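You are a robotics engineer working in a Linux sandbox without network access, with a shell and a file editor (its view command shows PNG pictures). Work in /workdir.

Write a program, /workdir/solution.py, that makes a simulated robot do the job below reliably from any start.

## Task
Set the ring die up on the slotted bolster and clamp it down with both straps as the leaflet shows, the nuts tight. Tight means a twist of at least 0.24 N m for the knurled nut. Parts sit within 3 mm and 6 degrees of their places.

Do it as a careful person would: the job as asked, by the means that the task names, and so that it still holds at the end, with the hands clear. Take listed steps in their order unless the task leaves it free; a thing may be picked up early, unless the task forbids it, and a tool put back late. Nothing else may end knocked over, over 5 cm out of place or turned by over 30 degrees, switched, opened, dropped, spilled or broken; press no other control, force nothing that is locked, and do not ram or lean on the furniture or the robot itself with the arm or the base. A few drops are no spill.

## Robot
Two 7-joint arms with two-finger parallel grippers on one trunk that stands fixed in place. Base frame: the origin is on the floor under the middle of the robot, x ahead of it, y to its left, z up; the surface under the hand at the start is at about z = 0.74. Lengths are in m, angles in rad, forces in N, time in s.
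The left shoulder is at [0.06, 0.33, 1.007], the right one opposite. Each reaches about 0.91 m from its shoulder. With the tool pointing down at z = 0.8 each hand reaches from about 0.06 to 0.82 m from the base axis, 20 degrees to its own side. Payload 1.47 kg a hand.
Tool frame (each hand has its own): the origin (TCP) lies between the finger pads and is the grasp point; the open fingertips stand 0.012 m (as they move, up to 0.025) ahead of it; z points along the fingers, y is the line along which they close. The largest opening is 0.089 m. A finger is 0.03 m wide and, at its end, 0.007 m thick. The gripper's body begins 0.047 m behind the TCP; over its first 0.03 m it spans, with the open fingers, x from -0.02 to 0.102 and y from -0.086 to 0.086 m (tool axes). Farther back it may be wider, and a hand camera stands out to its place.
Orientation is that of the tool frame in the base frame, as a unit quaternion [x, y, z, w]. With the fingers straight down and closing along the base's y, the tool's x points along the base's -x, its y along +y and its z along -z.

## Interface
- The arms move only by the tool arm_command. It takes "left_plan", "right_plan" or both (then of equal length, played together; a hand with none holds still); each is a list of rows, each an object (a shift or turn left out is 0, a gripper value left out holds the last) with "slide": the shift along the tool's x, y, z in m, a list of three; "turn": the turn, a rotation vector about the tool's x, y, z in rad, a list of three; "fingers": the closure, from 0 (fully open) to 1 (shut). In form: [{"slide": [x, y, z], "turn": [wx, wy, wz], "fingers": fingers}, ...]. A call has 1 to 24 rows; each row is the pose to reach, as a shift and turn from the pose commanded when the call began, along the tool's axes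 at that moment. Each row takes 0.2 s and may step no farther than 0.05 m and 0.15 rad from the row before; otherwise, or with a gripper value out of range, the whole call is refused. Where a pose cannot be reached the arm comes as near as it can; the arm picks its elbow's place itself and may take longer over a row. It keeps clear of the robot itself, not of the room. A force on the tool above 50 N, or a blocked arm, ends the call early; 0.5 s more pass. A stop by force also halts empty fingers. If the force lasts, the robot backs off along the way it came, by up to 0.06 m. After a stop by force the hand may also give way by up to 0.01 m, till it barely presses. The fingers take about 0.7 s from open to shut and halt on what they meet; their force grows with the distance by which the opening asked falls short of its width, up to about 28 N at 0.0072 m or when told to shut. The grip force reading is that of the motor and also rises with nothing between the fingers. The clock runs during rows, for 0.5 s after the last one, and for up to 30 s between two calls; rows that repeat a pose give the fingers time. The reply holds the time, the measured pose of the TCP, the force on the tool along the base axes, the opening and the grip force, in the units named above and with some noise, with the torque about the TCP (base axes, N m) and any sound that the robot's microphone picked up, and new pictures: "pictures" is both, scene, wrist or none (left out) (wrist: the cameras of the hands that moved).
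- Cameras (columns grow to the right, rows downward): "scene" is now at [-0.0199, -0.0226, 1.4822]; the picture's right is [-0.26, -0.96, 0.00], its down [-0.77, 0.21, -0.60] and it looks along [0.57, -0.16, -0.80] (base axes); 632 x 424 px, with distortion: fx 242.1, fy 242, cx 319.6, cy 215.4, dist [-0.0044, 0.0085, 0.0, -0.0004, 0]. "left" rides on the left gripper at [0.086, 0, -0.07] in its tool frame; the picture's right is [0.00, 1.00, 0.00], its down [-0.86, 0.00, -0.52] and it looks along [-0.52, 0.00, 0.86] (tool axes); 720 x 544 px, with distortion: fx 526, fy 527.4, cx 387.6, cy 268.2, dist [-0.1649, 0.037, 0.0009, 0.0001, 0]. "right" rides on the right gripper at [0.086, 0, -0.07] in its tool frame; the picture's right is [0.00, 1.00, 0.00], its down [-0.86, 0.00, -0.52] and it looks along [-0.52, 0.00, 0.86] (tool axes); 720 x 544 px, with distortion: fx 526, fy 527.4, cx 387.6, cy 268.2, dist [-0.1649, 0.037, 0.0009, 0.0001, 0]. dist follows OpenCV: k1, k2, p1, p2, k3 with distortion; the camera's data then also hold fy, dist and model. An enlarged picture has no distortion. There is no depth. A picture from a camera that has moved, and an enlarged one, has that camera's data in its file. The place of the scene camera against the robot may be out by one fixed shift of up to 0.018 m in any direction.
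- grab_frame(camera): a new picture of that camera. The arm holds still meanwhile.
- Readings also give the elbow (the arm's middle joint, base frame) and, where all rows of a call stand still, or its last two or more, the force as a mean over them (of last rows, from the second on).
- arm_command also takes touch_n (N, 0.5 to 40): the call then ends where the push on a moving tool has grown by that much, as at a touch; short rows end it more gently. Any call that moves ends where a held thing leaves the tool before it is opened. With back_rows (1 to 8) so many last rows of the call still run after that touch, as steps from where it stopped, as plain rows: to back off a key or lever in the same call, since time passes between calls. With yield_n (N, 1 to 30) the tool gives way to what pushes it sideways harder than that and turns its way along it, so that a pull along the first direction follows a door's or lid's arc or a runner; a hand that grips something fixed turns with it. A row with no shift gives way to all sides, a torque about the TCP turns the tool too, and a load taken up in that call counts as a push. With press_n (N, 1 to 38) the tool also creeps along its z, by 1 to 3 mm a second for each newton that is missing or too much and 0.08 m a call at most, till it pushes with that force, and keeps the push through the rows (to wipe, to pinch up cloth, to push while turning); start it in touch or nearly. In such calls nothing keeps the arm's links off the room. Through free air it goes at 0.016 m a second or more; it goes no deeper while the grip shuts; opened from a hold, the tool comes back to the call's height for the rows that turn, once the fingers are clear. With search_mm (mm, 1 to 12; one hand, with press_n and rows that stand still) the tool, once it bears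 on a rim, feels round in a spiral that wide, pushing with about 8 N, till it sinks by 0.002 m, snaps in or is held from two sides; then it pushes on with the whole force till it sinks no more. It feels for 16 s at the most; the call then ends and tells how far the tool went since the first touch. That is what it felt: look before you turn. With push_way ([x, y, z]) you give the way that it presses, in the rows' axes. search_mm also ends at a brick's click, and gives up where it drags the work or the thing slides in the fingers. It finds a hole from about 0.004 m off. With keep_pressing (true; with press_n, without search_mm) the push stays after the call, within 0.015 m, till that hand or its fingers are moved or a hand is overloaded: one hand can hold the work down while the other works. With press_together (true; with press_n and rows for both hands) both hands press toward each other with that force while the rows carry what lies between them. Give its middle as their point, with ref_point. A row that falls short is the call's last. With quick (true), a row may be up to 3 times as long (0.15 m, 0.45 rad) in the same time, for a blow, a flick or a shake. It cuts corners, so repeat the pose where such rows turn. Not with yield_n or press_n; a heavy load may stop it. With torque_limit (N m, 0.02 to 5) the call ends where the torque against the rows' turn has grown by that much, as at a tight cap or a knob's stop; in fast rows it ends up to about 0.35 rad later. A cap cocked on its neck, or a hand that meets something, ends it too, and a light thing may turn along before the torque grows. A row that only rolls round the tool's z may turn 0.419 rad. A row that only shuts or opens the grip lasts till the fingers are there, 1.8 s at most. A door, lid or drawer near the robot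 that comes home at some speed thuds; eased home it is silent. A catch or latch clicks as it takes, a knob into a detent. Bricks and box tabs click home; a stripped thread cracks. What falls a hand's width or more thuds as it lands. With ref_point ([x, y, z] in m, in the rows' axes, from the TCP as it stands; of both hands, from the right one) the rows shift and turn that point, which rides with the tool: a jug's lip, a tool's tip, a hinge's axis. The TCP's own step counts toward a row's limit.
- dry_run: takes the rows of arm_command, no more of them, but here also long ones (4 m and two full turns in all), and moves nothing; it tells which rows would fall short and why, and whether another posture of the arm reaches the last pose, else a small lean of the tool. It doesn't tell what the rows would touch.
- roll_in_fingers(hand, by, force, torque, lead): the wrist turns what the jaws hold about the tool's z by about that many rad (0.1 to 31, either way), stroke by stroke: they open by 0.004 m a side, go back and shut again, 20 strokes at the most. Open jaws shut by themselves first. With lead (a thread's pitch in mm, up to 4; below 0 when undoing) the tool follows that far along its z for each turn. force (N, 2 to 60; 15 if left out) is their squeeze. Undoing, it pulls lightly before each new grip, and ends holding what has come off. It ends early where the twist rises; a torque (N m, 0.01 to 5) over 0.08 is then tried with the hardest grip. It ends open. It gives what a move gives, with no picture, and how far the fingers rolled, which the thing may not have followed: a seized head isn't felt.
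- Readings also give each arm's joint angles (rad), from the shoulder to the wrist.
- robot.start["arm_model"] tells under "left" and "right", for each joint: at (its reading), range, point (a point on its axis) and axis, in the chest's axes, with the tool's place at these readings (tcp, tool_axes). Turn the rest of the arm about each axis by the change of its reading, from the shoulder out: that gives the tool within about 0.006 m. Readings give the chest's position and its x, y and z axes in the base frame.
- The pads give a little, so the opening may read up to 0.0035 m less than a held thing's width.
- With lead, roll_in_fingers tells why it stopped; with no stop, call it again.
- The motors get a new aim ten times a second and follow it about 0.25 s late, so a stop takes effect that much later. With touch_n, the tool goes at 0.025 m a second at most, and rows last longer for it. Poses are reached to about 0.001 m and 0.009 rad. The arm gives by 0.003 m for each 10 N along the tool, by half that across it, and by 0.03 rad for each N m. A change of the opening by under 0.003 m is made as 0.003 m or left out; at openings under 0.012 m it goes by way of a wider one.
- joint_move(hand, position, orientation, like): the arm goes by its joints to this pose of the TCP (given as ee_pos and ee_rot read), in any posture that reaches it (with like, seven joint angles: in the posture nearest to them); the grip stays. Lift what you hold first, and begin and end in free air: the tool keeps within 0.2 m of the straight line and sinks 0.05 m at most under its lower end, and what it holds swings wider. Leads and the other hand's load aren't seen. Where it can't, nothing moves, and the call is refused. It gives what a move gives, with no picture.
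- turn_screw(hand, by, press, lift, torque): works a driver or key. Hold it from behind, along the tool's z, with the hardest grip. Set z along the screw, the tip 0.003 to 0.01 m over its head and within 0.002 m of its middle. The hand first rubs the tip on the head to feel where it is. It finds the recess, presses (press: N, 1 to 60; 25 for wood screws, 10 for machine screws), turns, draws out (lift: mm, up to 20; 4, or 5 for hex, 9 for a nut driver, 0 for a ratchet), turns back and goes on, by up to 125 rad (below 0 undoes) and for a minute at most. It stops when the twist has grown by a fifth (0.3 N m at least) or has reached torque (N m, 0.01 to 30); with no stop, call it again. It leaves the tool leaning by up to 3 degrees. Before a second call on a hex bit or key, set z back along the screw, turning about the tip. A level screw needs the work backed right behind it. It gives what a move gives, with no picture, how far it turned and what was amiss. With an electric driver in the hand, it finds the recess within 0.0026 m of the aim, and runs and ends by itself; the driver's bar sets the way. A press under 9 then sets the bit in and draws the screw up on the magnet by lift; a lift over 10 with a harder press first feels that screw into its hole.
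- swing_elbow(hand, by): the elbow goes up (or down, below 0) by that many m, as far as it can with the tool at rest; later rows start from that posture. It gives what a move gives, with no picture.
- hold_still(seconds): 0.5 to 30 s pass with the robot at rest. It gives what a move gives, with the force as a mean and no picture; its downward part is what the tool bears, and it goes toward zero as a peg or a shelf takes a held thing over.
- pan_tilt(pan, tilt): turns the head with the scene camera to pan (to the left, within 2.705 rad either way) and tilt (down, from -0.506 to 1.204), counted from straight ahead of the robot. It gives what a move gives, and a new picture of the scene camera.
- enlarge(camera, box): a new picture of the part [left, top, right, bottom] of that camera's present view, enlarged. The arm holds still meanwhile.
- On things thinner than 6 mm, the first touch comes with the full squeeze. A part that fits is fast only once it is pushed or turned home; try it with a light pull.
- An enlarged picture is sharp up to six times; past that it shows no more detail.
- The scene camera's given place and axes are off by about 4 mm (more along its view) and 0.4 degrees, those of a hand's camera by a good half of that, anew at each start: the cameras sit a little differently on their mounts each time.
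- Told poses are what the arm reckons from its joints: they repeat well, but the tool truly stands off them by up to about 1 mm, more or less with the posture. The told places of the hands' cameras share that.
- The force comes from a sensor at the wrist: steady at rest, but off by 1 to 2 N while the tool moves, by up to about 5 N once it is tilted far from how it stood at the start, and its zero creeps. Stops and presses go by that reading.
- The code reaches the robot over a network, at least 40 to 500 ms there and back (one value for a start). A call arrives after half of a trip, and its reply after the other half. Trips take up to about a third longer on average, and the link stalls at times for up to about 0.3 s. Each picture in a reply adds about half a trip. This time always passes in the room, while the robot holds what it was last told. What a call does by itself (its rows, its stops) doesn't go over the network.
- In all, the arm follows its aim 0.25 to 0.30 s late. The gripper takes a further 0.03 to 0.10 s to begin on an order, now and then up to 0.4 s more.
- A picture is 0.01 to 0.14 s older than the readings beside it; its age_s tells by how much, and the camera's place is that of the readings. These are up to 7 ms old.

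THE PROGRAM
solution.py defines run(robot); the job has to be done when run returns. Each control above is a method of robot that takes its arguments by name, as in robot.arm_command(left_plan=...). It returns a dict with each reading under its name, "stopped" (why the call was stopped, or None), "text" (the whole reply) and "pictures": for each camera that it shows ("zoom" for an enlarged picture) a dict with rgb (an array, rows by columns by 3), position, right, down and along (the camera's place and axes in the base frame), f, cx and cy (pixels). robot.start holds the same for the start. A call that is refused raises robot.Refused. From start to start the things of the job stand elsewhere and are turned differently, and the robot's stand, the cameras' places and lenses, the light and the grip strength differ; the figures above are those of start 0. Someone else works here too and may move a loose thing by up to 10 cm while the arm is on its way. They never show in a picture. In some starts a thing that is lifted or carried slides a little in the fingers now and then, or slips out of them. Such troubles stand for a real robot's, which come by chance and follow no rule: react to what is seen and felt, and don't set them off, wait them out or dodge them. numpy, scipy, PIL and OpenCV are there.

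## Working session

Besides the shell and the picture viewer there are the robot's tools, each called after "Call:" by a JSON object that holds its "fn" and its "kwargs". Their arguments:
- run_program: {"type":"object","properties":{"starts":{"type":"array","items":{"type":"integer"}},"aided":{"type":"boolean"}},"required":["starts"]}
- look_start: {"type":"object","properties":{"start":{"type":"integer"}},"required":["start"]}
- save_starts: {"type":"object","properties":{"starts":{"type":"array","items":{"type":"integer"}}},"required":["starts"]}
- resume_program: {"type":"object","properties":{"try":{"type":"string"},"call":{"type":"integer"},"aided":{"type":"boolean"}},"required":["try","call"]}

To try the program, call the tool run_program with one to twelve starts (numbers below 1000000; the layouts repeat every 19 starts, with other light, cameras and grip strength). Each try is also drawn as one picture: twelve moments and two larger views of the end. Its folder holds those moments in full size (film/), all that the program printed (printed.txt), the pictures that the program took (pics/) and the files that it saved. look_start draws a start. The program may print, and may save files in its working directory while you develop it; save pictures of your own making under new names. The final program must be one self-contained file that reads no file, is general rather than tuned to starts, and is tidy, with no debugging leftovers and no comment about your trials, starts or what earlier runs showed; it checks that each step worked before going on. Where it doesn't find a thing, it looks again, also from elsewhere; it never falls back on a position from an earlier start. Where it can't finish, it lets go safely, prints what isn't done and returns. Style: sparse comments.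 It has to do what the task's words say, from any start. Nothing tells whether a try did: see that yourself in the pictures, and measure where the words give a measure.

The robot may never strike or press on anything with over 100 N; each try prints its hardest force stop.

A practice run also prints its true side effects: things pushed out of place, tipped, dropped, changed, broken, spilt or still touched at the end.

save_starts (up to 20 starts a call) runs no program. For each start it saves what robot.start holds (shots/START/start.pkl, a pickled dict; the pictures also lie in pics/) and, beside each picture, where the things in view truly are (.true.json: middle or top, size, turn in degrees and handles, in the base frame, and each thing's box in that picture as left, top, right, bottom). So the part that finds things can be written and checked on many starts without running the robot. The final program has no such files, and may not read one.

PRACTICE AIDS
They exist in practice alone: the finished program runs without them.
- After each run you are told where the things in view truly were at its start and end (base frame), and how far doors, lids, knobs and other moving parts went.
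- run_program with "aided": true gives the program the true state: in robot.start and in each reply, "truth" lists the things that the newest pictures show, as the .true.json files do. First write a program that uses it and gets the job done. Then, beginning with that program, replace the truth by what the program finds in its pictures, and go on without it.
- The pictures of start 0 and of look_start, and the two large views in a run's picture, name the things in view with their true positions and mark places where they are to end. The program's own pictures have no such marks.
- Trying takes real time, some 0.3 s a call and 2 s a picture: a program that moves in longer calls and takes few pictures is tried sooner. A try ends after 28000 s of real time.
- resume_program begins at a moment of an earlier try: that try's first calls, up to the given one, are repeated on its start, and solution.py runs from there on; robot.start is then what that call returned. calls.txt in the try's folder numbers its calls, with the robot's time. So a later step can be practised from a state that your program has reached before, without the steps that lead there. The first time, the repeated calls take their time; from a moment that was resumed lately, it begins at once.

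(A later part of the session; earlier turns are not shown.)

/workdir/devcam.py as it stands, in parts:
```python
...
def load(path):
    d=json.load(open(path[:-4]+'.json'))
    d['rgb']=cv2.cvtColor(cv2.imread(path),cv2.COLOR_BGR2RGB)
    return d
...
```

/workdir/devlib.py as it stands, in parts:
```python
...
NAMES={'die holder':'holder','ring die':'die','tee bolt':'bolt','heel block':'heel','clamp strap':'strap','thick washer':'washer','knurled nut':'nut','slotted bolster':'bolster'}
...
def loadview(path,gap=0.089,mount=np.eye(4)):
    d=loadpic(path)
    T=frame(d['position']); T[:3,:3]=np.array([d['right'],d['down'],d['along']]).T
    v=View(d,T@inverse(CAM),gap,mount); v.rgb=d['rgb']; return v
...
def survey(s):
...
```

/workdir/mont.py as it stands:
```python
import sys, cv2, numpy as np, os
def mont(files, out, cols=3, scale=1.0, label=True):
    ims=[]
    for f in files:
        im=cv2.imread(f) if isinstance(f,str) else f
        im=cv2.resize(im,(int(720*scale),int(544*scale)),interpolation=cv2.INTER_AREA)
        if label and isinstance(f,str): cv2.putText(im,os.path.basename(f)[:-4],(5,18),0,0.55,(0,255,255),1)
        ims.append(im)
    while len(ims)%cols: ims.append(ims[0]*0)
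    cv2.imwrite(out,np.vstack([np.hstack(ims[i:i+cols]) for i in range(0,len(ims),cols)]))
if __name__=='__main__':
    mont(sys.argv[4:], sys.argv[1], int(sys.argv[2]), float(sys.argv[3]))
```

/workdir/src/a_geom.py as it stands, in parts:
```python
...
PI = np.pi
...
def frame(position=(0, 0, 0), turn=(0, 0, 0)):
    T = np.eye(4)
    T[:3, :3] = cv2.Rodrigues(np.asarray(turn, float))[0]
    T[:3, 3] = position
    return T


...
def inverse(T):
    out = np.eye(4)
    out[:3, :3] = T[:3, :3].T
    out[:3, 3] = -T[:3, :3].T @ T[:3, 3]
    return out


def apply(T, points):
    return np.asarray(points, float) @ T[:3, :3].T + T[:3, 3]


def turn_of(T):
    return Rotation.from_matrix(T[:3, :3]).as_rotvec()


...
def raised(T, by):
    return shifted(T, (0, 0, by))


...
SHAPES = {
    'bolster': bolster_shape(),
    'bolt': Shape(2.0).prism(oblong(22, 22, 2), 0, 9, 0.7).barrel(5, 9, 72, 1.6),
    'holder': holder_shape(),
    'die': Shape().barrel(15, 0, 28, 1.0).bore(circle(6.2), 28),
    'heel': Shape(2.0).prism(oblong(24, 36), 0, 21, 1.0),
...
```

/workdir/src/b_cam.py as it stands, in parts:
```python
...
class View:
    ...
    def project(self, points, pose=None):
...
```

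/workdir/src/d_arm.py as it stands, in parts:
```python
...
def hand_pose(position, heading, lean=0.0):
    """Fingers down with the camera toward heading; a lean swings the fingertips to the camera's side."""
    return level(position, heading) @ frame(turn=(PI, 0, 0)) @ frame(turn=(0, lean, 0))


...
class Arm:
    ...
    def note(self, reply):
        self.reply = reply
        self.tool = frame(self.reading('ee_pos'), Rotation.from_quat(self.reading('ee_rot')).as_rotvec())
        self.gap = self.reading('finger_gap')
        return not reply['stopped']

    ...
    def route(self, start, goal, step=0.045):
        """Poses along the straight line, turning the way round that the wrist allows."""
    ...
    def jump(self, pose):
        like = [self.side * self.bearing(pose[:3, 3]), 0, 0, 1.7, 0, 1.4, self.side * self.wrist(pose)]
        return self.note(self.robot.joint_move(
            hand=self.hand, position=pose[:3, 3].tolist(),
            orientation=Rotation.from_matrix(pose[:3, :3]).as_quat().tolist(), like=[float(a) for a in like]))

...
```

View /workdir/runs/010_start1/film.png

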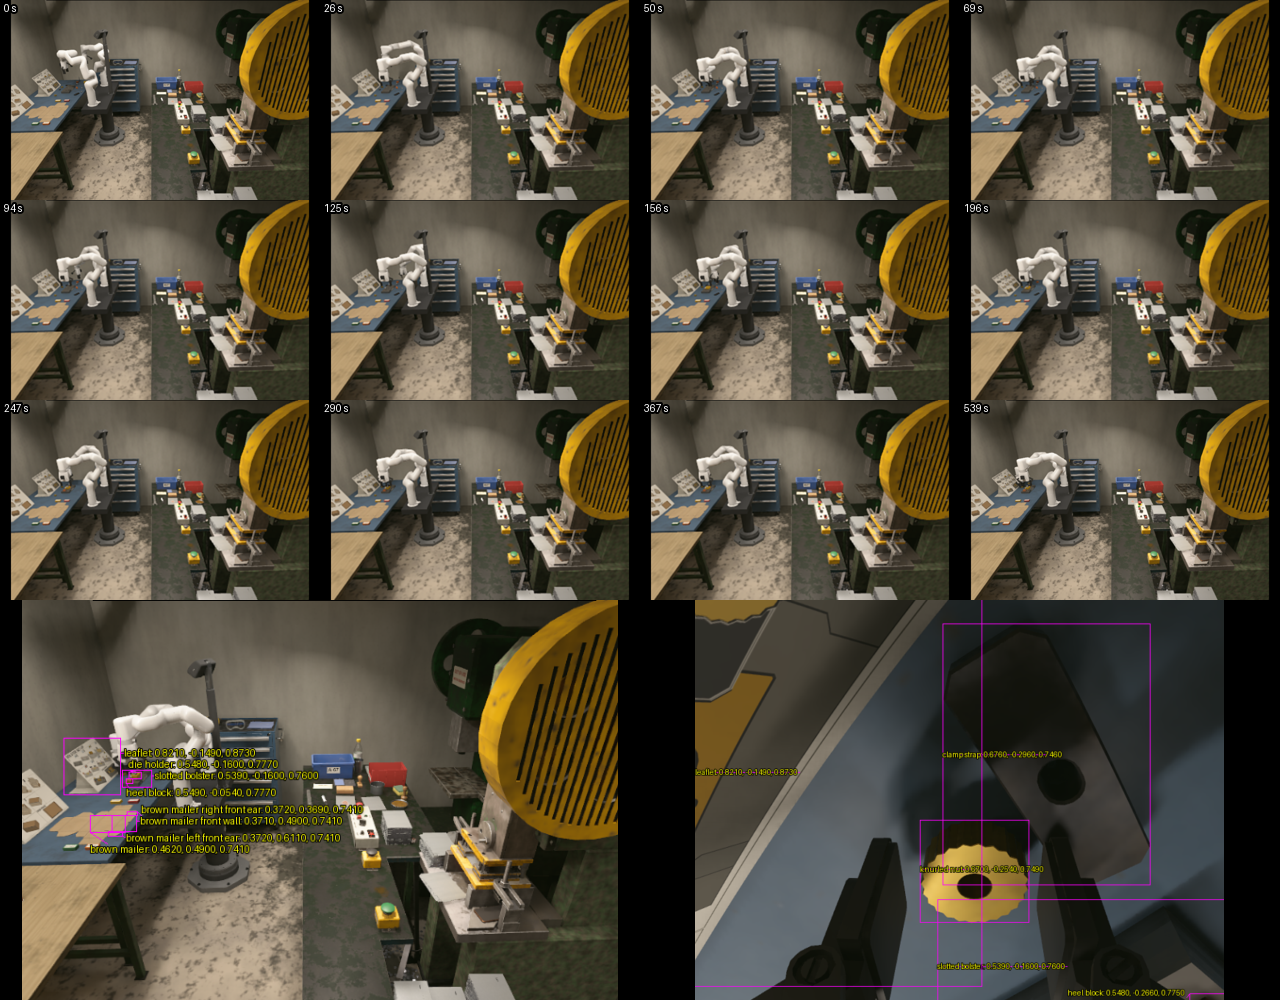

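```bash
cd /workdir && ls runs/010_start1/pics/*_right.png | xargs -n1 basename | tr '\n' ' '; python3 mont.py dbg/m0.png 3 0.75 $(ls runs/010_start1/pics/*_right.png | sed -n '21,23p;25,27p;29,31p')
```

```text
000_right.png 004_right.png 006_right.png 011_right.png 014_right.png 016_right.png 021_right.png 029_right.png 034_right.png 037_right.png 048_right.png 051_right.png 056_right.png 059_right.png 069_right.png 072_right.png 077_right.png 079_right.png 087_right.png 089_right.png 094_right.png 097_right.png 104_right.png 106_right.png 111_right.png 113_right.png 120_right.png 123_right.png 127_right.png 130_right.png 136_right.png 139_right.png 143_right.png 146_right.png 154_right.png 156_right.png 161_right.png 163_right.png 170_right.png 172_right.png 176_right.png 179_right.png 185_right.png 188_right.png 192_right.png 194_right.png 201_right.png 203_right.png 207_right.png 210_right.png 222_right.png 224_right.png 
```

View /workdir/dbg/m0.png

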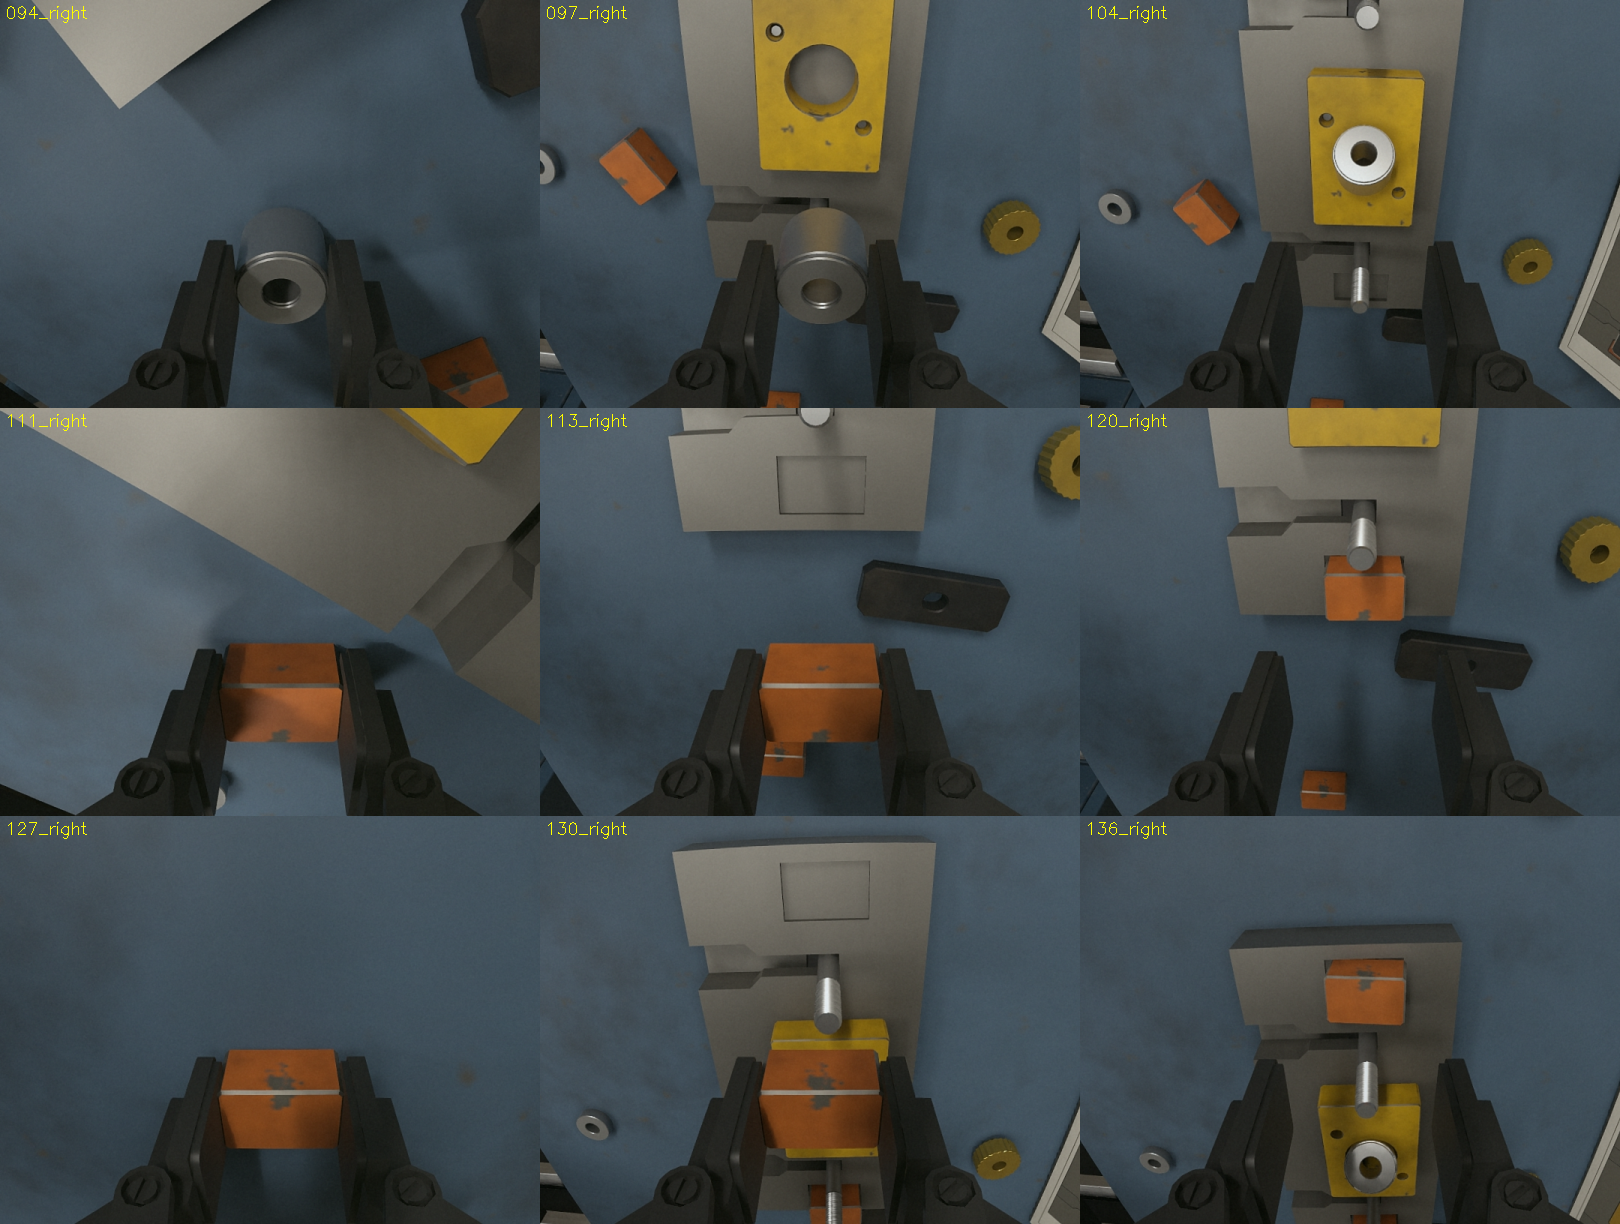

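```bash
cd /workdir && cat > /tmp/t_ov.py <<'EOF'
import sys; sys.path.insert(0,'/workdir')
from devlib import *
d='/workdir/runs/010_start1/pics/'
mount=frame(np.array([2.8,0.38,0.31])*1e-3,np.array([1.65,2.31,0.86])*1e-3)
items=[('bolt','037',0.0097,(0.46,0.07,68.63)),('holder','079',0.056,(0.1,0,26.2)),('die','097',0.0296,(0,0,45.2)),('heel','113',0.036,(0,-0.4,31.4)),('strap','146',0.03,(0.77,0,26.7)),('nut','210',0.0336,(0.16,0.78,27.7)),('washer','179',0.026,(0.2,0.4,26.5))]
ims=[]
for kind,n,gap,h in items[:]:
    v=loadview(d+n+'_right.png',gap,mount)
    pose=v.tool@frame(np.array(h)*1e-3,(PI,0,0))
    c=v.project(apply(pose,SHAPES[kind].corners))
    lo=np.maximum(c.min(0)-12,0).astype(int); hi=np.minimum(c.max(0)+12,v.size).astype(int)
    im=cv2.cvtColor(v.rgb,cv2.COLOR_RGB2BGR)[lo[1]:hi[1],lo[0]:hi[0]]
    im=(255*(im/255.)**0.6).astype(np.uint8)
    k=520/max(im.shape[:2])
    im=cv2.resize(im,None,fx=k,fy=k,interpolation=cv2.INTER_CUBIC)
    out=np.zeros((520,520,3),np.uint8); out[:im.shape[0],:im.shape[1]]=im[:520,:520]
    ims.append(out)
cv2.imwrite('/workdir/dbg/m0.png',np.vstack([np.hstack(ims[:3]),np.hstack(ims[4:7])]))
EOF
python3 /tmp/t_ov.py
```

```text
(no output)
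```

View /workdir/dbg/m0.png

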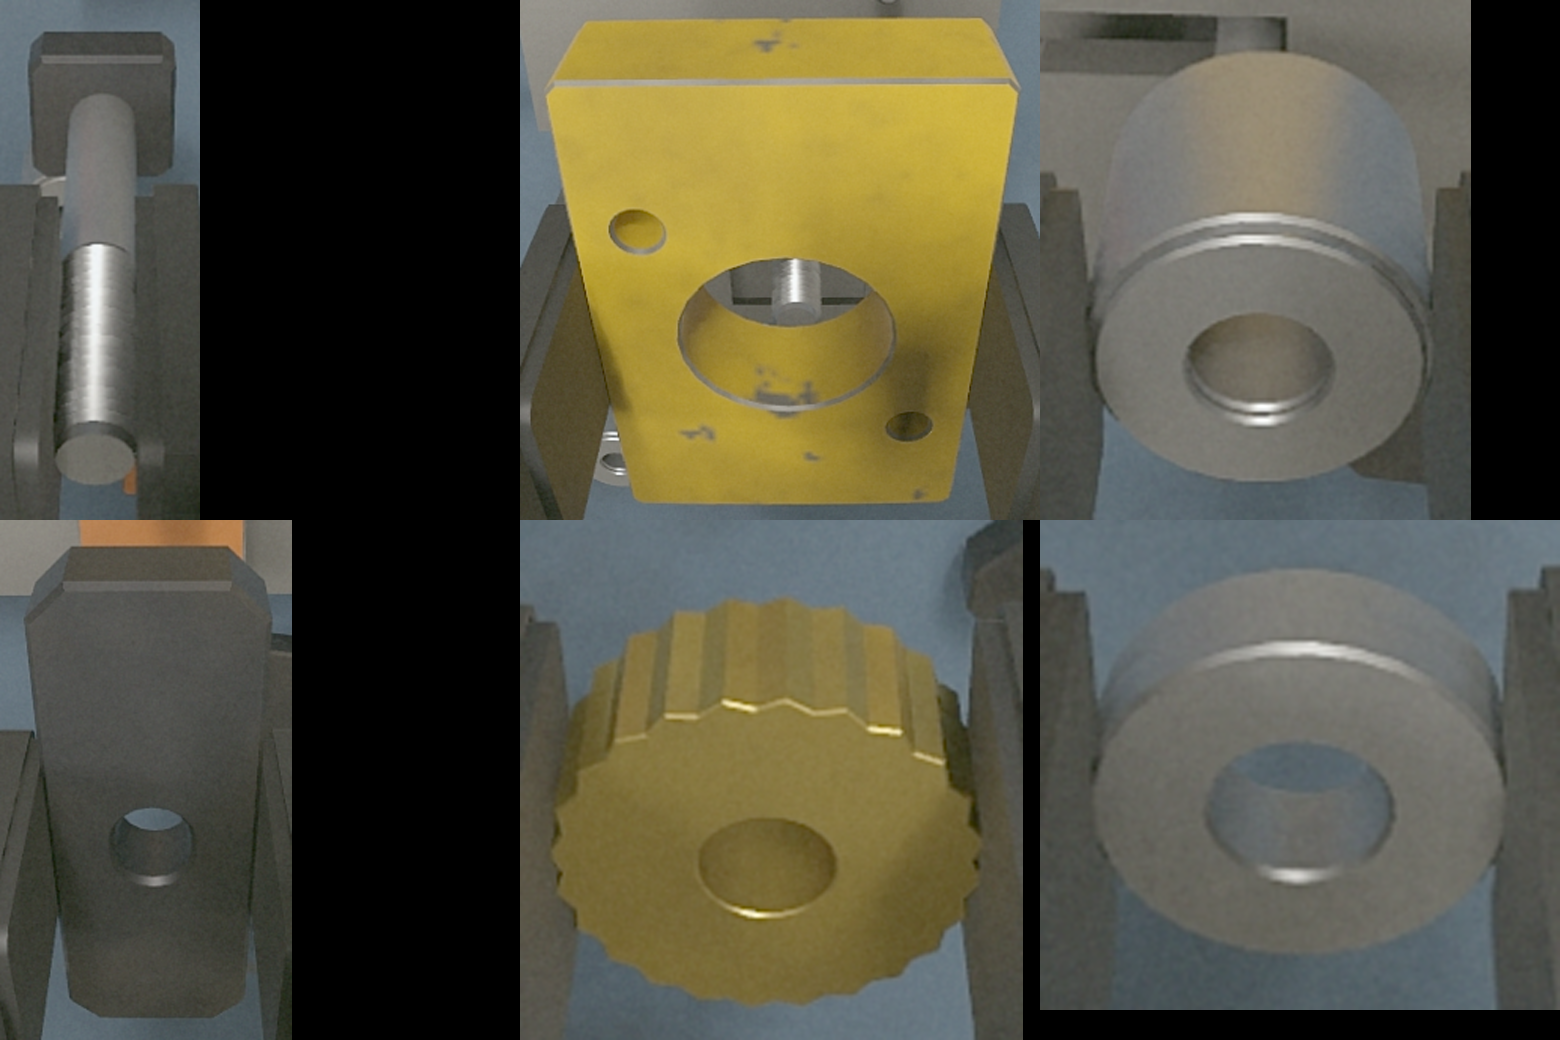

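```bash
cd /workdir && sed -n '72,86p;100,114p' runs/010_start1/calls.txt | cut -c1-150; python3 -c "
import json
for n in ('097','104','130','136'): print(n, {k:v for k,v in json.load(open('runs/010_start1/pics/%s_right.json'%n)).items() if k in ('position','time','age_s')})"
```

```text
72 164.8 s arm_command
73 166.0 s arm_command
74 167.9 s arm_command
75 169.3 s arm_command
76 171.2 s arm_command
77 172.6 s arm_command
78 174.1 s arm_command
79 175.3 s arm_command
80 179.3 s arm_command
81 180.5 s arm_command
82 182.7 s arm_command
83 185.2 s arm_command
84 186.7 s arm_command
85 187.9 s arm_command
86 192.1 s arm_command
100 219.6 s arm_command
101 220.7 s arm_command
102 222.9 s arm_command
103 224.2 s arm_command
104 226.3 s arm_command
105 227.6 s arm_command
106 229.2 s arm_command
107 230.3 s arm_command
108 233.7 s arm_command
109 234.8 s arm_command
110 236.8 s arm_command
111 239.3 s arm_command
112 241.3 s arm_command
113 242.5 s arm_command
114 246.7 s arm_command
097 {'position': [0.5484, -0.1181, 0.9516], 'age_s': 0.103}
104 {'position': [0.5457, -0.0738, 0.9713], 'age_s': 0.101}
130 {'position': [0.5479, -0.0128, 0.9375], 'age_s': 0.085}
136 {'position': [0.5508, 0.0328, 0.9403], 'age_s': 0.11}
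```

```bash
cd /workdir && cat > solution.py <<'EOF'
import numpy as np
def show(w,r):
    print(w, r['time'], np.array(r['right_ee_pos'])*1e3, r['right_ee_rot'], r['right_force'], r['right_finger_gap'], r['stopped'], [l for l in r['text'].split('\n') if not l.startswith(('left_','right_','chest','time','stopped'))])
def run(robot):
    show('start',robot.start)
    r=robot.arm_command(right_plan=[{}]*3,press_n=10,search_mm=3); show('search',r)
    r=robot.arm_command(right_plan=[{}]*3); show('still',r)
    r=robot.arm_command(right_plan=[{}]*10,press_n=15); show('press',r)
    r=robot.arm_command(right_plan=[{}]*3); show('still',r)
EOF
```

```text
(no output)
```

Call:
{"fn": "resume_program", "kwargs": {"try": "010_start1", "call": 79}}

```text
start 1: the program ran to its end; ended at 195 s after 4 calls; force stops 0; side effects: cl holder is still touched; picture: runs/011_start1/film.png
truly, at the start (base frame, m): die holder middle [0.383, -0.45, 0.749], turned 107.0 degrees; ring die middle [0.485, -0.356, 0.754], turned -162.0 degrees; tee bolt middle [0.67, -0.168, 0.776], turned 93.0 degrees; heel block middle [0.442, -0.219, 0.75], turned 33.0 degrees; clamp strap middle [0.367, 0.006, 0.746], turned -116.0 degrees; tee bolt middle [0.504, -0.53, 0.776], turned -141.0 degrees; heel block middle [0.515, -0.463, 0.75], turned -93.0 degrees; clamp strap middle [0.609, -0.333, 0.746], turned 171.0 degrees; thick washer middle [0.369, -0.221, 0.744], turned 176.0 degrees; knurled nut middle [0.636, 0.049, 0.749], turned -120.0 degrees; knurled nut middle [0.67, -0.254, 0.749], turned 100.0 degrees; slotted bolster middle [0.539, -0.16, 0.76], turned -90.0 degrees; clip carton middle [0.418, 0.22, 0.749], turned 0.0 degrees; tag carton middle [0.528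, 0.22, 0.749], turned 0.0 degrees; ear defenders middle [0.1, -0.85, 1.001], turned 170.0 degrees; leaflet middle [0.821, -0.149, 0.873], turned -88.0 degrees
truly, at the end (base frame, m): die holder middle [0.548, -0.16, 0.777], turned 90.0 degrees; ring die middle [0.548, -0.16, 0.791], turned -144.0 degrees; tee bolt middle [0.548, -0.232, 0.784], turned 91.0 degrees; heel block middle [0.442, -0.219, 0.75], turned 33.0 degrees; clamp strap middle [0.367, 0.006, 0.746], turned -116.0 degrees; tee bolt middle [0.548, -0.088, 0.784], turned -91.0 degrees; clamp strap middle [0.609, -0.333, 0.746], turned 171.0 degrees; thick washer middle [0.369, -0.221, 0.744], turned 176.0 degrees; knurled nut middle [0.636, 0.049, 0.749], turned -120.0 degrees; knurled nut middle [0.67, -0.254, 0.749], turned 100.0 degrees; slotted bolster middle [0.539, -0.16, 0.76], turned -90.0 degrees; leaflet middle [0.821, -0.149, 0.873], turned -88.0 degrees; brown mailer front wall middle [0.371, 0.49, 0.741], turned to 0.0 degrees (shut 90.0, open 0.0); brown mailer left front ear middle [0.372, 0.611, 0.741], turned to -0.0 degrees (shut 90.0, open 0.0); brown mailer right front ear middle [0.372, 0.369, 0.741], turned to -0.0 degrees (shut 90.0, open 0.0); tag carton middle [0.528, 0.22, 0.749], turned 0.0 degrees
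truly, parts that move: brown mailer front wall turns from 90 (shut) to 0 (open) degrees: 0 at the start, 0 to 0 on the way, 0 at the end; brown mailer left front ear turns from 90 (shut) to 0 (open) degrees: -0 at the start, -0 to -0 on the way, -0 at the end; brown mailer right front ear turns from 90 (shut) to 0 (open) degrees: -0 at the start, -0 to -0 on the way, -0 at the end; brown mailer left outer wall turns from 90 (shut) to 0 (open) degrees: -0 at the start, -0 to -0 on the way, -0 at the end
start 175.3 [ 548.7 -159.6  899.9] [0.695, 0.719, 0.001, -0.002] [0.4, 0.3, -0.2] 0.0401 None ["right joints allow a turn about the tool's z of: [4.363, -1.92]"]
search 188.5 [ 548.3 -159.4  820. ] [0.695, 0.719, 0.001, -0.002] [0.4, 0.0, 0.0] 0.0401 None ["right joints allow a turn about the tool's z of: [4.887, -2.443]"]
still 190.1 [ 548.3 -159.4  820. ] [0.695, 0.719, 0.001, -0.002] [0.3, -0.1, -0.1] 0.0401 None ["right joints allow a turn about the tool's z of: [4.887, -2.443]"]
press 193.0 [ 551.2 -158.9  809.7] [0.697, 0.718, 0.001, 0.001] [-2.2, -2.7, 14.2] 0.0405 None ["right joints allow a turn about the tool's z of: [5.061, -2.443]"]
still 194.5 [ 550.9 -158.9  809.7] [0.697, 0.718, 0.001, 0.001] [-2.2, -2.6, 14.1] 0.0409 None ["right joints allow a turn about the tool's z of: [5.061, -2.443]"]
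```

Call:
{"fn": "resume_program", "kwargs": {"try": "010_start1", "call": 77}}

```text
start 1: the program ran to its end; ended at 198 s after 4 calls; force stops 0; side effects: cl holder is still touched; picture: runs/012_start1/film.png
truly, at the start (base frame, m): die holder middle [0.383, -0.45, 0.749], turned 107.0 degrees; ring die middle [0.485, -0.356, 0.754], turned -162.0 degrees; tee bolt middle [0.67, -0.168, 0.776], turned 93.0 degrees; heel block middle [0.442, -0.219, 0.75], turned 33.0 degrees; clamp strap middle [0.367, 0.006, 0.746], turned -116.0 degrees; tee bolt middle [0.504, -0.53, 0.776], turned -141.0 degrees; heel block middle [0.515, -0.463, 0.75], turned -93.0 degrees; clamp strap middle [0.609, -0.333, 0.746], turned 171.0 degrees; thick washer middle [0.369, -0.221, 0.744], turned 176.0 degrees; knurled nut middle [0.636, 0.049, 0.749], turned -120.0 degrees; knurled nut middle [0.67, -0.254, 0.749], turned 100.0 degrees; slotted bolster middle [0.539, -0.16, 0.76], turned -90.0 degrees; clip carton middle [0.418, 0.22, 0.749], turned 0.0 degrees; tag carton middle [0.528, 0.22, 0.749], turned 0.0 degrees; ear defenders middle [0.1, -0.85, 1.001], turned 170.0 degrees; leaflet middle [0.821, -0.149, 0.873], turned -88.0 degrees
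truly, at the end (base frame, m): die holder middle [0.548, -0.16, 0.777], turned 90.0 degrees; ring die middle [0.548, -0.16, 0.791], turned -144.0 degrees; tee bolt middle [0.548, -0.232, 0.784], turned 91.0 degrees; heel block middle [0.442, -0.219, 0.75], turned 33.0 degrees; clamp strap middle [0.367, 0.006, 0.746], turned -116.0 degrees; tee bolt middle [0.548, -0.088, 0.784], turned -91.0 degrees; clamp strap middle [0.609, -0.333, 0.746], turned 171.0 degrees; thick washer middle [0.369, -0.221, 0.744], turned 176.0 degrees; knurled nut middle [0.636, 0.049, 0.749], turned -120.0 degrees; knurled nut middle [0.67, -0.254, 0.749], turned 100.0 degrees; slotted bolster middle [0.539, -0.16, 0.76], turned -90.0 degrees; leaflet middle [0.821, -0.149, 0.873], turned -88.0 degrees; brown mailer front wall middle [0.371, 0.49, 0.741], turned to 0.0 degrees (shut 90.0, open 0.0); brown mailer left front ear middle [0.372, 0.611, 0.741], turned to -0.0 degrees (shut 90.0, open 0.0); brown mailer right front ear middle [0.372, 0.369, 0.741], turned to -0.0 degrees (shut 90.0, open 0.0); tag carton middle [0.528, 0.22, 0.749], turned 0.0 degrees
truly, parts that move: brown mailer front wall turns from 90 (shut) to 0 (open) degrees: 0 at the start, 0 to 0 on the way, 0 at the end; brown mailer left front ear turns from 90 (shut) to 0 (open) degrees: -0 at the start, -0 to -0 on the way, -0 at the end; brown mailer right front ear turns from 90 (shut) to 0 (open) degrees: -0 at the start, -0 to -0 on the way, -0 at the end; brown mailer left outer wall turns from 90 (shut) to 0 (open) degrees: -0 at the start, -0 to -0 on the way, -0 at the end
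start 172.6 [ 549.2 -159.3  829.6] [0.695, 0.719, 0.001, -0.002] [0.1, -0.1, 0.1] 0.0401 None ["right joints allow a turn about the tool's z of: [4.887, -2.443]"]
search 191.3 [ 549.4 -159.9  809.7] [0.698, 0.716, 0.002, 0.002] [-0.6, -2.8, 9.0] 0.0401 None ["right joints allow a turn about the tool's z of: [5.061, -2.443]", 'the right tool went since the first touch: [0.0, 0.0, -0.0001]']
still 192.9 [ 549.4 -159.9  809.7] [0.698, 0.716, 0.001, 0.001] [-0.8, -2.7, 9.0] 0.0401 None ["right joints allow a turn about the tool's z of: [5.061, -2.443]"]
press 195.8 [ 550.2 -159.8  809.7] [0.698, 0.716, -0.001, 0.001] [-3.2, -4.3, 16.5] 0.0409 None ["right joints allow a turn about the tool's z of: [5.061, -2.443]"]
still 197.4 [ 550.3 -159.8  809.7] [0.698, 0.716, -0.001, 0.001] [-3.1, -4.3, 16.8] 0.0409 None ["right joints allow a turn about the tool's z of: [5.061, -2.443]"]
```

Call:
{"fn": "resume_program", "kwargs": {"try": "010_start1", "call": 76}}

```text
start 1: the program ran to its end; ended at 186 s after 4 calls; force stops 0; side effects: cl ring is still touched; picture: runs/013_start1/film.png
truly, at the start (base frame, m): die holder middle [0.383, -0.45, 0.749], turned 107.0 degrees; ring die middle [0.485, -0.356, 0.754], turned -162.0 degrees; tee bolt middle [0.67, -0.168, 0.776], turned 93.0 degrees; heel block middle [0.442, -0.219, 0.75], turned 33.0 degrees; clamp strap middle [0.367, 0.006, 0.746], turned -116.0 degrees; tee bolt middle [0.504, -0.53, 0.776], turned -141.0 degrees; heel block middle [0.515, -0.463, 0.75], turned -93.0 degrees; clamp strap middle [0.609, -0.333, 0.746], turned 171.0 degrees; thick washer middle [0.369, -0.221, 0.744], turned 176.0 degrees; knurled nut middle [0.636, 0.049, 0.749], turned -120.0 degrees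; knurled nut middle [0.67, -0.254, 0.749], turned 100.0 degrees; slotted bolster middle [0.539, -0.16, 0.76], turned -90.0 degrees; clip carton middle [0.418, 0.22, 0.749], turned 0.0 degrees; tag carton middle [0.528, 0.22, 0.749], turned 0.0 degrees; ear defenders middle [0.1, -0.85, 1.001], turned 170.0 degrees; leaflet middle [0.821, -0.149, 0.873], turned -88.0 degrees
truly, at the end (base frame, m): die holder middle [0.548, -0.16, 0.777], turned 90.0 degrees; ring die middle [0.549, -0.161, 0.782], turned -134.0 degrees; tee bolt middle [0.548, -0.232, 0.784], turned 91.0 degrees; heel block middle [0.442, -0.219, 0.75], turned 33.0 degrees; clamp strap middle [0.367, 0.006, 0.746], turned -116.0 degrees; tee bolt middle [0.548, -0.088, 0.784], turned -91.0 degrees; clamp strap middle [0.609, -0.333, 0.746], turned 171.0 degrees; thick washer middle [0.369, -0.221, 0.744], turned 176.0 degrees; knurled nut middle [0.636, 0.049, 0.749], turned -120.0 degrees; knurled nut middle [0.67, -0.254, 0.749], turned 100.0 degrees; slotted bolster middle [0.539, -0.16, 0.76], turned -90.0 degrees; leaflet middle [0.821, -0.149, 0.873], turned -88.0 degrees; brown mailer front wall middle [0.371, 0.49, 0.741], turned to 0.0 degrees (shut 90.0, open 0.0); brown mailer left front ear middle [0.372, 0.611, 0.741], turned to -0.0 degrees (shut 90.0, open 0.0); brown mailer right front ear middle [0.372, 0.369, 0.741], turned to -0.0 degrees (shut 90.0, open 0.0); tag carton middle [0.528, 0.22, 0.749], turned 0.0 degrees
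truly, parts that move: brown mailer front wall turns from 90 (shut) to 0 (open) degrees: 0 at the start, 0 to 0 on the way, 0 at the end; brown mailer left front ear turns from 90 (shut) to 0 (open) degrees: -0 at the start, -0 to -0 on the way, -0 at the end; brown mailer right front ear turns from 90 (shut) to 0 (open) degrees: -0 at the start, -0 to -0 on the way, -0 at the end; brown mailer left outer wall turns from 90 (shut) to 0 (open) degrees: -0 at the start, -0 to -0 on the way, -0 at the end
start 171.2 [ 549.1 -159.4  829.7] [0.695, 0.719, 0.001, -0.002] [0.5, 0.0, -0.2] 0.0296 stopped in row 5 (right hand): the force on the tool changed by as much as was asked; the commanded pose now lies on the row's line, as far along as the tool got ["right joints allow a turn about the tool's z of: [4.887, -2.443]"]
search 179.9 [ 548.8 -159.9  812.1] [0.701, 0.713, 0.001, -0.006] [-0.2, 0.3, -0.1] 0.0289 stopped in row 3 (right hand): it sank and bears again, or is held from two sides; the commanded pose is now the measured one ["right joints allow a turn about the tool's z of: [4.887, -2.443]", 'the right tool went since the first touch: [-0.0008, -0.0007, -0.0175]']
still 181.5 [ 549.  -159.8  812.1] [0.701, 0.713, 0.001, -0.006] [-0.3, -0.3, -0.4] 0.0289 None ["right joints allow a turn about the tool's z of: [4.887, -2.443]"]
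press 184.4 [ 549.3 -159.5  811.9] [0.702, 0.713, 0.001, -0.004] [-7.2, -2.8, 13.6] 0.0289 None ["right joints allow a turn about the tool's z of: [4.887, -2.443]"]
still 185.9 [ 549.3 -159.4  811.8] [0.702, 0.713, 0.001, -0.004] [-7.0, -3.1, 13.7] 0.0289 None ["right joints allow a turn about the tool's z of: [4.887, -2.443]"]
```

```bash
cd /workdir && cat src/a_geom.py src/b_cam.py src/d_arm.py > solution.py && cat >> solution.py <<'EOF'
np.set_printoptions(suppress=True, precision=2, linewidth=200)
def run(robot):
    L,A=Arm(robot,'left'),Arm(robot,'right')
    L.jump(hand_pose((0.25,0.5,1.07),-PI/2))
    aim=hand_pose((0.5,-0.16,0.93),PI/2); A.jump(aim)
    rng=np.random.default_rng(0)
    def play(poses,**o):
        nonlocal aim
        rows=[{'slide':(inverse(aim)@T)[:3,3].tolist(),'turn':turn_of(inverse(aim)@T).tolist()} for T in poses]
        A.note(robot.arm_command(right_plan=rows,**o)); aim=poses[-1]
        e=inverse(aim)@A.tool
        return np.r_[e[:3,3],turn_of(e)]*1e3
    res={}
    for i in range(14):
        g=hand_pose((rng.uniform(0.45,0.6),rng.uniform(-0.26,-0.05),0.87),PI/2)
        top=raised(g,0.04)
        play(A.route(aim,top)+[top])
        res.setdefault('a down30',[]).append(play([raised(g,0.01)]*2))
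        res.setdefault('b still',[]).append(play([raised(g,0.01)]*2))
        res.setdefault('c still2s',[]).append(play([raised(g,0.01)]*10))
        res.setdefault('d slow8',[]).append(play([raised(g,0.01-0.0016*k) for k in range(1,6)]))
        res.setdefault('e slow8',[]).append(play([raised(g,0.002-0.0016*k) for k in range(1,6)]))
        h=aim
        res.setdefault('f dither',[]).append(play([h@frame((r*np.cos(k*PI/2),r*np.sin(k*PI/2),0)) for k,r in enumerate(np.linspace(0.002,0,12))]))
    for k,v in res.items():
        v=np.array(v); print(k,'mean',v.mean(0),'rms',np.sqrt((v**2).mean(0)))
    for i in range(4): print(np.array([res[k][i][:2] for k in res]).ravel())
EOF
```

```text
(no output)
```

Call:
{"fn": "run_program", "kwargs": {"starts": [1], "aided": true}}

```text
start 1: the program ran to its end; ended at 213 s after 100 calls; force stops 0; side effects: none; picture: runs/014_start1/film.png
truly, at the start (base frame, m): die holder middle [0.383, -0.45, 0.749], turned 107.0 degrees; ring die middle [0.485, -0.356, 0.754], turned -162.0 degrees; tee bolt middle [0.67, -0.168, 0.776], turned 93.0 degrees; heel block middle [0.442, -0.219, 0.75], turned 33.0 degrees; clamp strap middle [0.367, 0.006, 0.746], turned -116.0 degrees; tee bolt middle [0.504, -0.53, 0.776], turned -141.0 degrees; heel block middle [0.515, -0.463, 0.75], turned -93.0 degrees; clamp strap middle [0.609, -0.333, 0.746], turned 171.0 degrees; thick washer middle [0.369, -0.221, 0.744], turned 176.0 degrees; knurled nut middle [0.636, 0.049, 0.749], turned -120.0 degrees; knurled nut middle [0.67, -0.254, 0.749], turned 100.0 degrees; slotted bolster middle [0.539, -0.16, 0.76], turned -90.0 degrees; clip carton middle [0.418, 0.22, 0.749], turned 0.0 degrees; tag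 carton middle [0.528, 0.22, 0.749], turned 0.0 degrees; ear defenders middle [0.1, -0.85, 1.001], turned 170.0 degrees; leaflet middle [0.821, -0.149, 0.873], turned -88.0 degrees
truly, at the end (base frame, m): ring die middle [0.485, -0.356, 0.754], turned -162.0 degrees; tee bolt middle [0.67, -0.168, 0.776], turned 93.0 degrees; heel block middle [0.442, -0.219, 0.75], turned 33.0 degrees; clamp strap middle [0.367, 0.006, 0.746], turned -116.0 degrees; clamp strap middle [0.609, -0.333, 0.746], turned 171.0 degrees; thick washer middle [0.369, -0.221, 0.744], turned 176.0 degrees; knurled nut middle [0.636, 0.049, 0.749], turned -120.0 degrees; knurled nut middle [0.67, -0.254, 0.749], turned 100.0 degrees; slotted bolster middle [0.539, -0.16, 0.76], turned -90.0 degrees; leaflet middle [0.821, -0.149, 0.873], turned -88.0 degrees; tag carton middle [0.528, 0.22, 0.749], turned 0.0 degrees; clip carton middle [0.418, 0.22, 0.749], turned 0.0 degrees; brown mailer front wall middle [0.371, 0.49, 0.741], turned to 0.0 degrees (shut 90.0, open 0.0); brown mailer left front ear middle [0.372, 0.611, 0.741], turned to -0.0 degrees (shut 90.0, open 0.0); brown mailer right front ear middle [0.372, 0.369, 0.741], turned to -0.0 degrees (shut 90.0, open 0.0); brown mailer middle [0.462, 0.49, 0.741], turned -90.0 degrees
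truly, parts that move: brown mailer front wall turns from 90 (shut) to 0 (open) degrees: 0 at the start, 0 to 0 on the way, 0 at the end; brown mailer left front ear turns from 90 (shut) to 0 (open) degrees: -0 at the start, -0 to -0 on the way, -0 at the end; brown mailer right front ear turns from 90 (shut) to 0 (open) degrees: -0 at the start, -0 to -0 on the way, -0 at the end; brown mailer left outer wall turns from 90 (shut) to 0 (open) degrees: -0 at the start, -0 to -0 on the way, -0 at the end
a down30 mean [ 0.02 -0.5   0.02  0.61 -1.41  0.2 ] rms [0.3  0.55 0.24 2.33 1.93 1.6 ]
b still mean [-0.03 -0.37 -0.22 -0.2  -1.21  0.2 ] rms [0.26 0.43 0.26 1.51 1.51 1.6 ]
c still2s mean [-0.05 -0.39 -0.19 -0.2  -1.21  0.2 ] rms [0.28 0.46 0.23 1.51 1.51 1.6 ]
d slow8 mean [ 0.03 -0.32  0.06  0.1  -1.11  0.2 ] rms [0.22 0.4  0.29 1.89 1.36 1.6 ]
e slow8 mean [ 0.05 -0.19  0.21  0.81 -1.01  0.2 ] rms [0.25 0.34 0.38 2.45 1.2  1.6 ]
f dither mean [ 0.08 -0.14 -0.01 -0.   -1.21  0.2 ] rms [0.33 0.38 0.25 1.85 1.51 1.6 ]
[-0.16 -0.54 -0.26 -0.34 -0.26 -0.44 -0.06 -0.24  0.04  0.26  0.34  0.06]
[ 0.13 -0.25  0.03 -0.25  0.03 -0.25  0.03  0.05  0.03 -0.15 -0.17  0.45]
[ 0.42 -0.39  0.32 -0.19  0.32 -0.29  0.52 -0.09  0.42 -0.39 -0.18  0.41]
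[-0.09 -0.3  -0.19 -0.2  -0.19 -0.2  -0.39 -0.5  -0.29 -0.2   0.01 -0.4 ]
```

```bash
cd /workdir && python3 - <<'EOF'
import sys; sys.path.insert(0,'/workdir')
from devlib import *
import collections
names=collections.Counter()
for s in range(19):
    v,parts,truth=survey(s)
    allt={ (t['name'],tuple(t['centre'])):t for t in truth}
    for f in glob.glob(f'/workdir/shots/{s}/pics/*.true.json')+glob.glob(f'/workdir/shots/{s}/*.true.json'):
        j=json.load(open(f)); j=j if isinstance(j,list) else j.get('things',j)
        for t in j: allt[(t['name'],tuple(t['centre']))]=t
    out=[]
    for t in allt.values():
        if t['name'] in NAMES or 'mailer ' in t['name'] or 'carton' in t['name']: continue
        c=t['centre']
        if 0<c[0]<1.2 and -0.9<c[1]<0.9:
            out.append(f"{t['name'][:12]} {c[0]:.2f},{c[1]:.2f},{c[2]:.2f}"+(f" y{t.get('yaw'):.0f} {t['size'][0]:.2f}" if t['name']=='leaflet' else ''))
    far=max((p for k,p in parts),key=lambda p:p[1,3]+0.5*p[0,3])
    print(s,'far %.2f,%.2f'%tuple(far[:2,3]),'|','; '.join(out))
EOF
```

```text
0 far 0.65,0.11 | leaflet 0.88,-0.21,0.87 y-84 0.42
1 far 0.64,0.05 | ear defender 0.10,-0.85,1.00; leaflet 0.82,-0.15,0.87 y-88 0.42; brown mailer 0.46,0.49,0.74
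2 far 0.64,0.22 | brown mailer 0.51,0.54,0.74; leaflet 0.85,-0.09,0.87 y-91 0.42
3 far 0.65,-0.04 | leaflet 0.80,-0.23,0.87 y-91 0.42; brown mailer 0.46,0.44,0.74
4 far 0.56,0.02 | brown mailer 0.46,0.44,0.74; leaflet 0.85,-0.17,0.87 y-89 0.42
5 far 0.50,0.19 | brown mailer 0.51,0.54,0.74; leaflet 0.87,-0.05,0.87 y-81 0.42
6 far 0.73,0.10 | brown mailer 0.51,0.44,0.74; leaflet 0.88,-0.13,0.87 y-93 0.42
7 far 0.39,0.13 | leaflet 0.70,-0.29,0.87 y-85 0.42; brown mailer 0.36,0.49,0.74
8 far 0.59,0.10 | leaflet 0.88,-0.29,0.87 y-82 0.42
9 far 0.71,0.15 | brown mailer 0.51,0.54,0.74; leaflet 0.90,-0.11,0.87 y-83 0.42
10 far 0.66,0.18 | leaflet 0.77,-0.15,0.87 y-86 0.42; brown mailer 0.41,0.54,0.74
11 far 0.71,0.15 | brown mailer 0.51,0.54,0.74; leaflet 0.90,-0.15,0.87 y-86 0.42
12 far 0.68,0.15 | leaflet 0.80,-0.15,0.87 y-96 0.42; brown mailer 0.41,0.54,0.74
13 far 0.52,0.07 | brown mailer 0.41,0.44,0.74; leaflet 0.78,-0.25,0.87 y-86 0.42
14 far 0.56,0.19 | brown mailer 0.46,0.54,0.74; leaflet 0.82,-0.22,0.87 y-90 0.42
15 far 0.48,0.16 | leaflet 0.79,-0.03,0.87 y-89 0.42; brown mailer 0.41,0.54,0.74
16 far 0.42,0.21 | brown mailer 0.41,0.54,0.74; leaflet 0.76,-0.14,0.87 y-87 0.42
17 far 0.44,0.21 | leaflet 0.78,-0.02,0.87 y-83 0.42; brown mailer 0.41,0.54,0.74
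18 far 0.68,0.13 | brown mailer 0.51,0.54,0.74; leaflet 0.85,0.01,0.87 y-86 0.42
```

```bash
cd /workdir && python3 mont.py dbg/m0.png 3 0.7 $(for s in 2 9 10 12 16 18; do ls runs/00[67]_start$s/pics/*_right.png | sed -n 4p; done)
```

```text
(no output)
```

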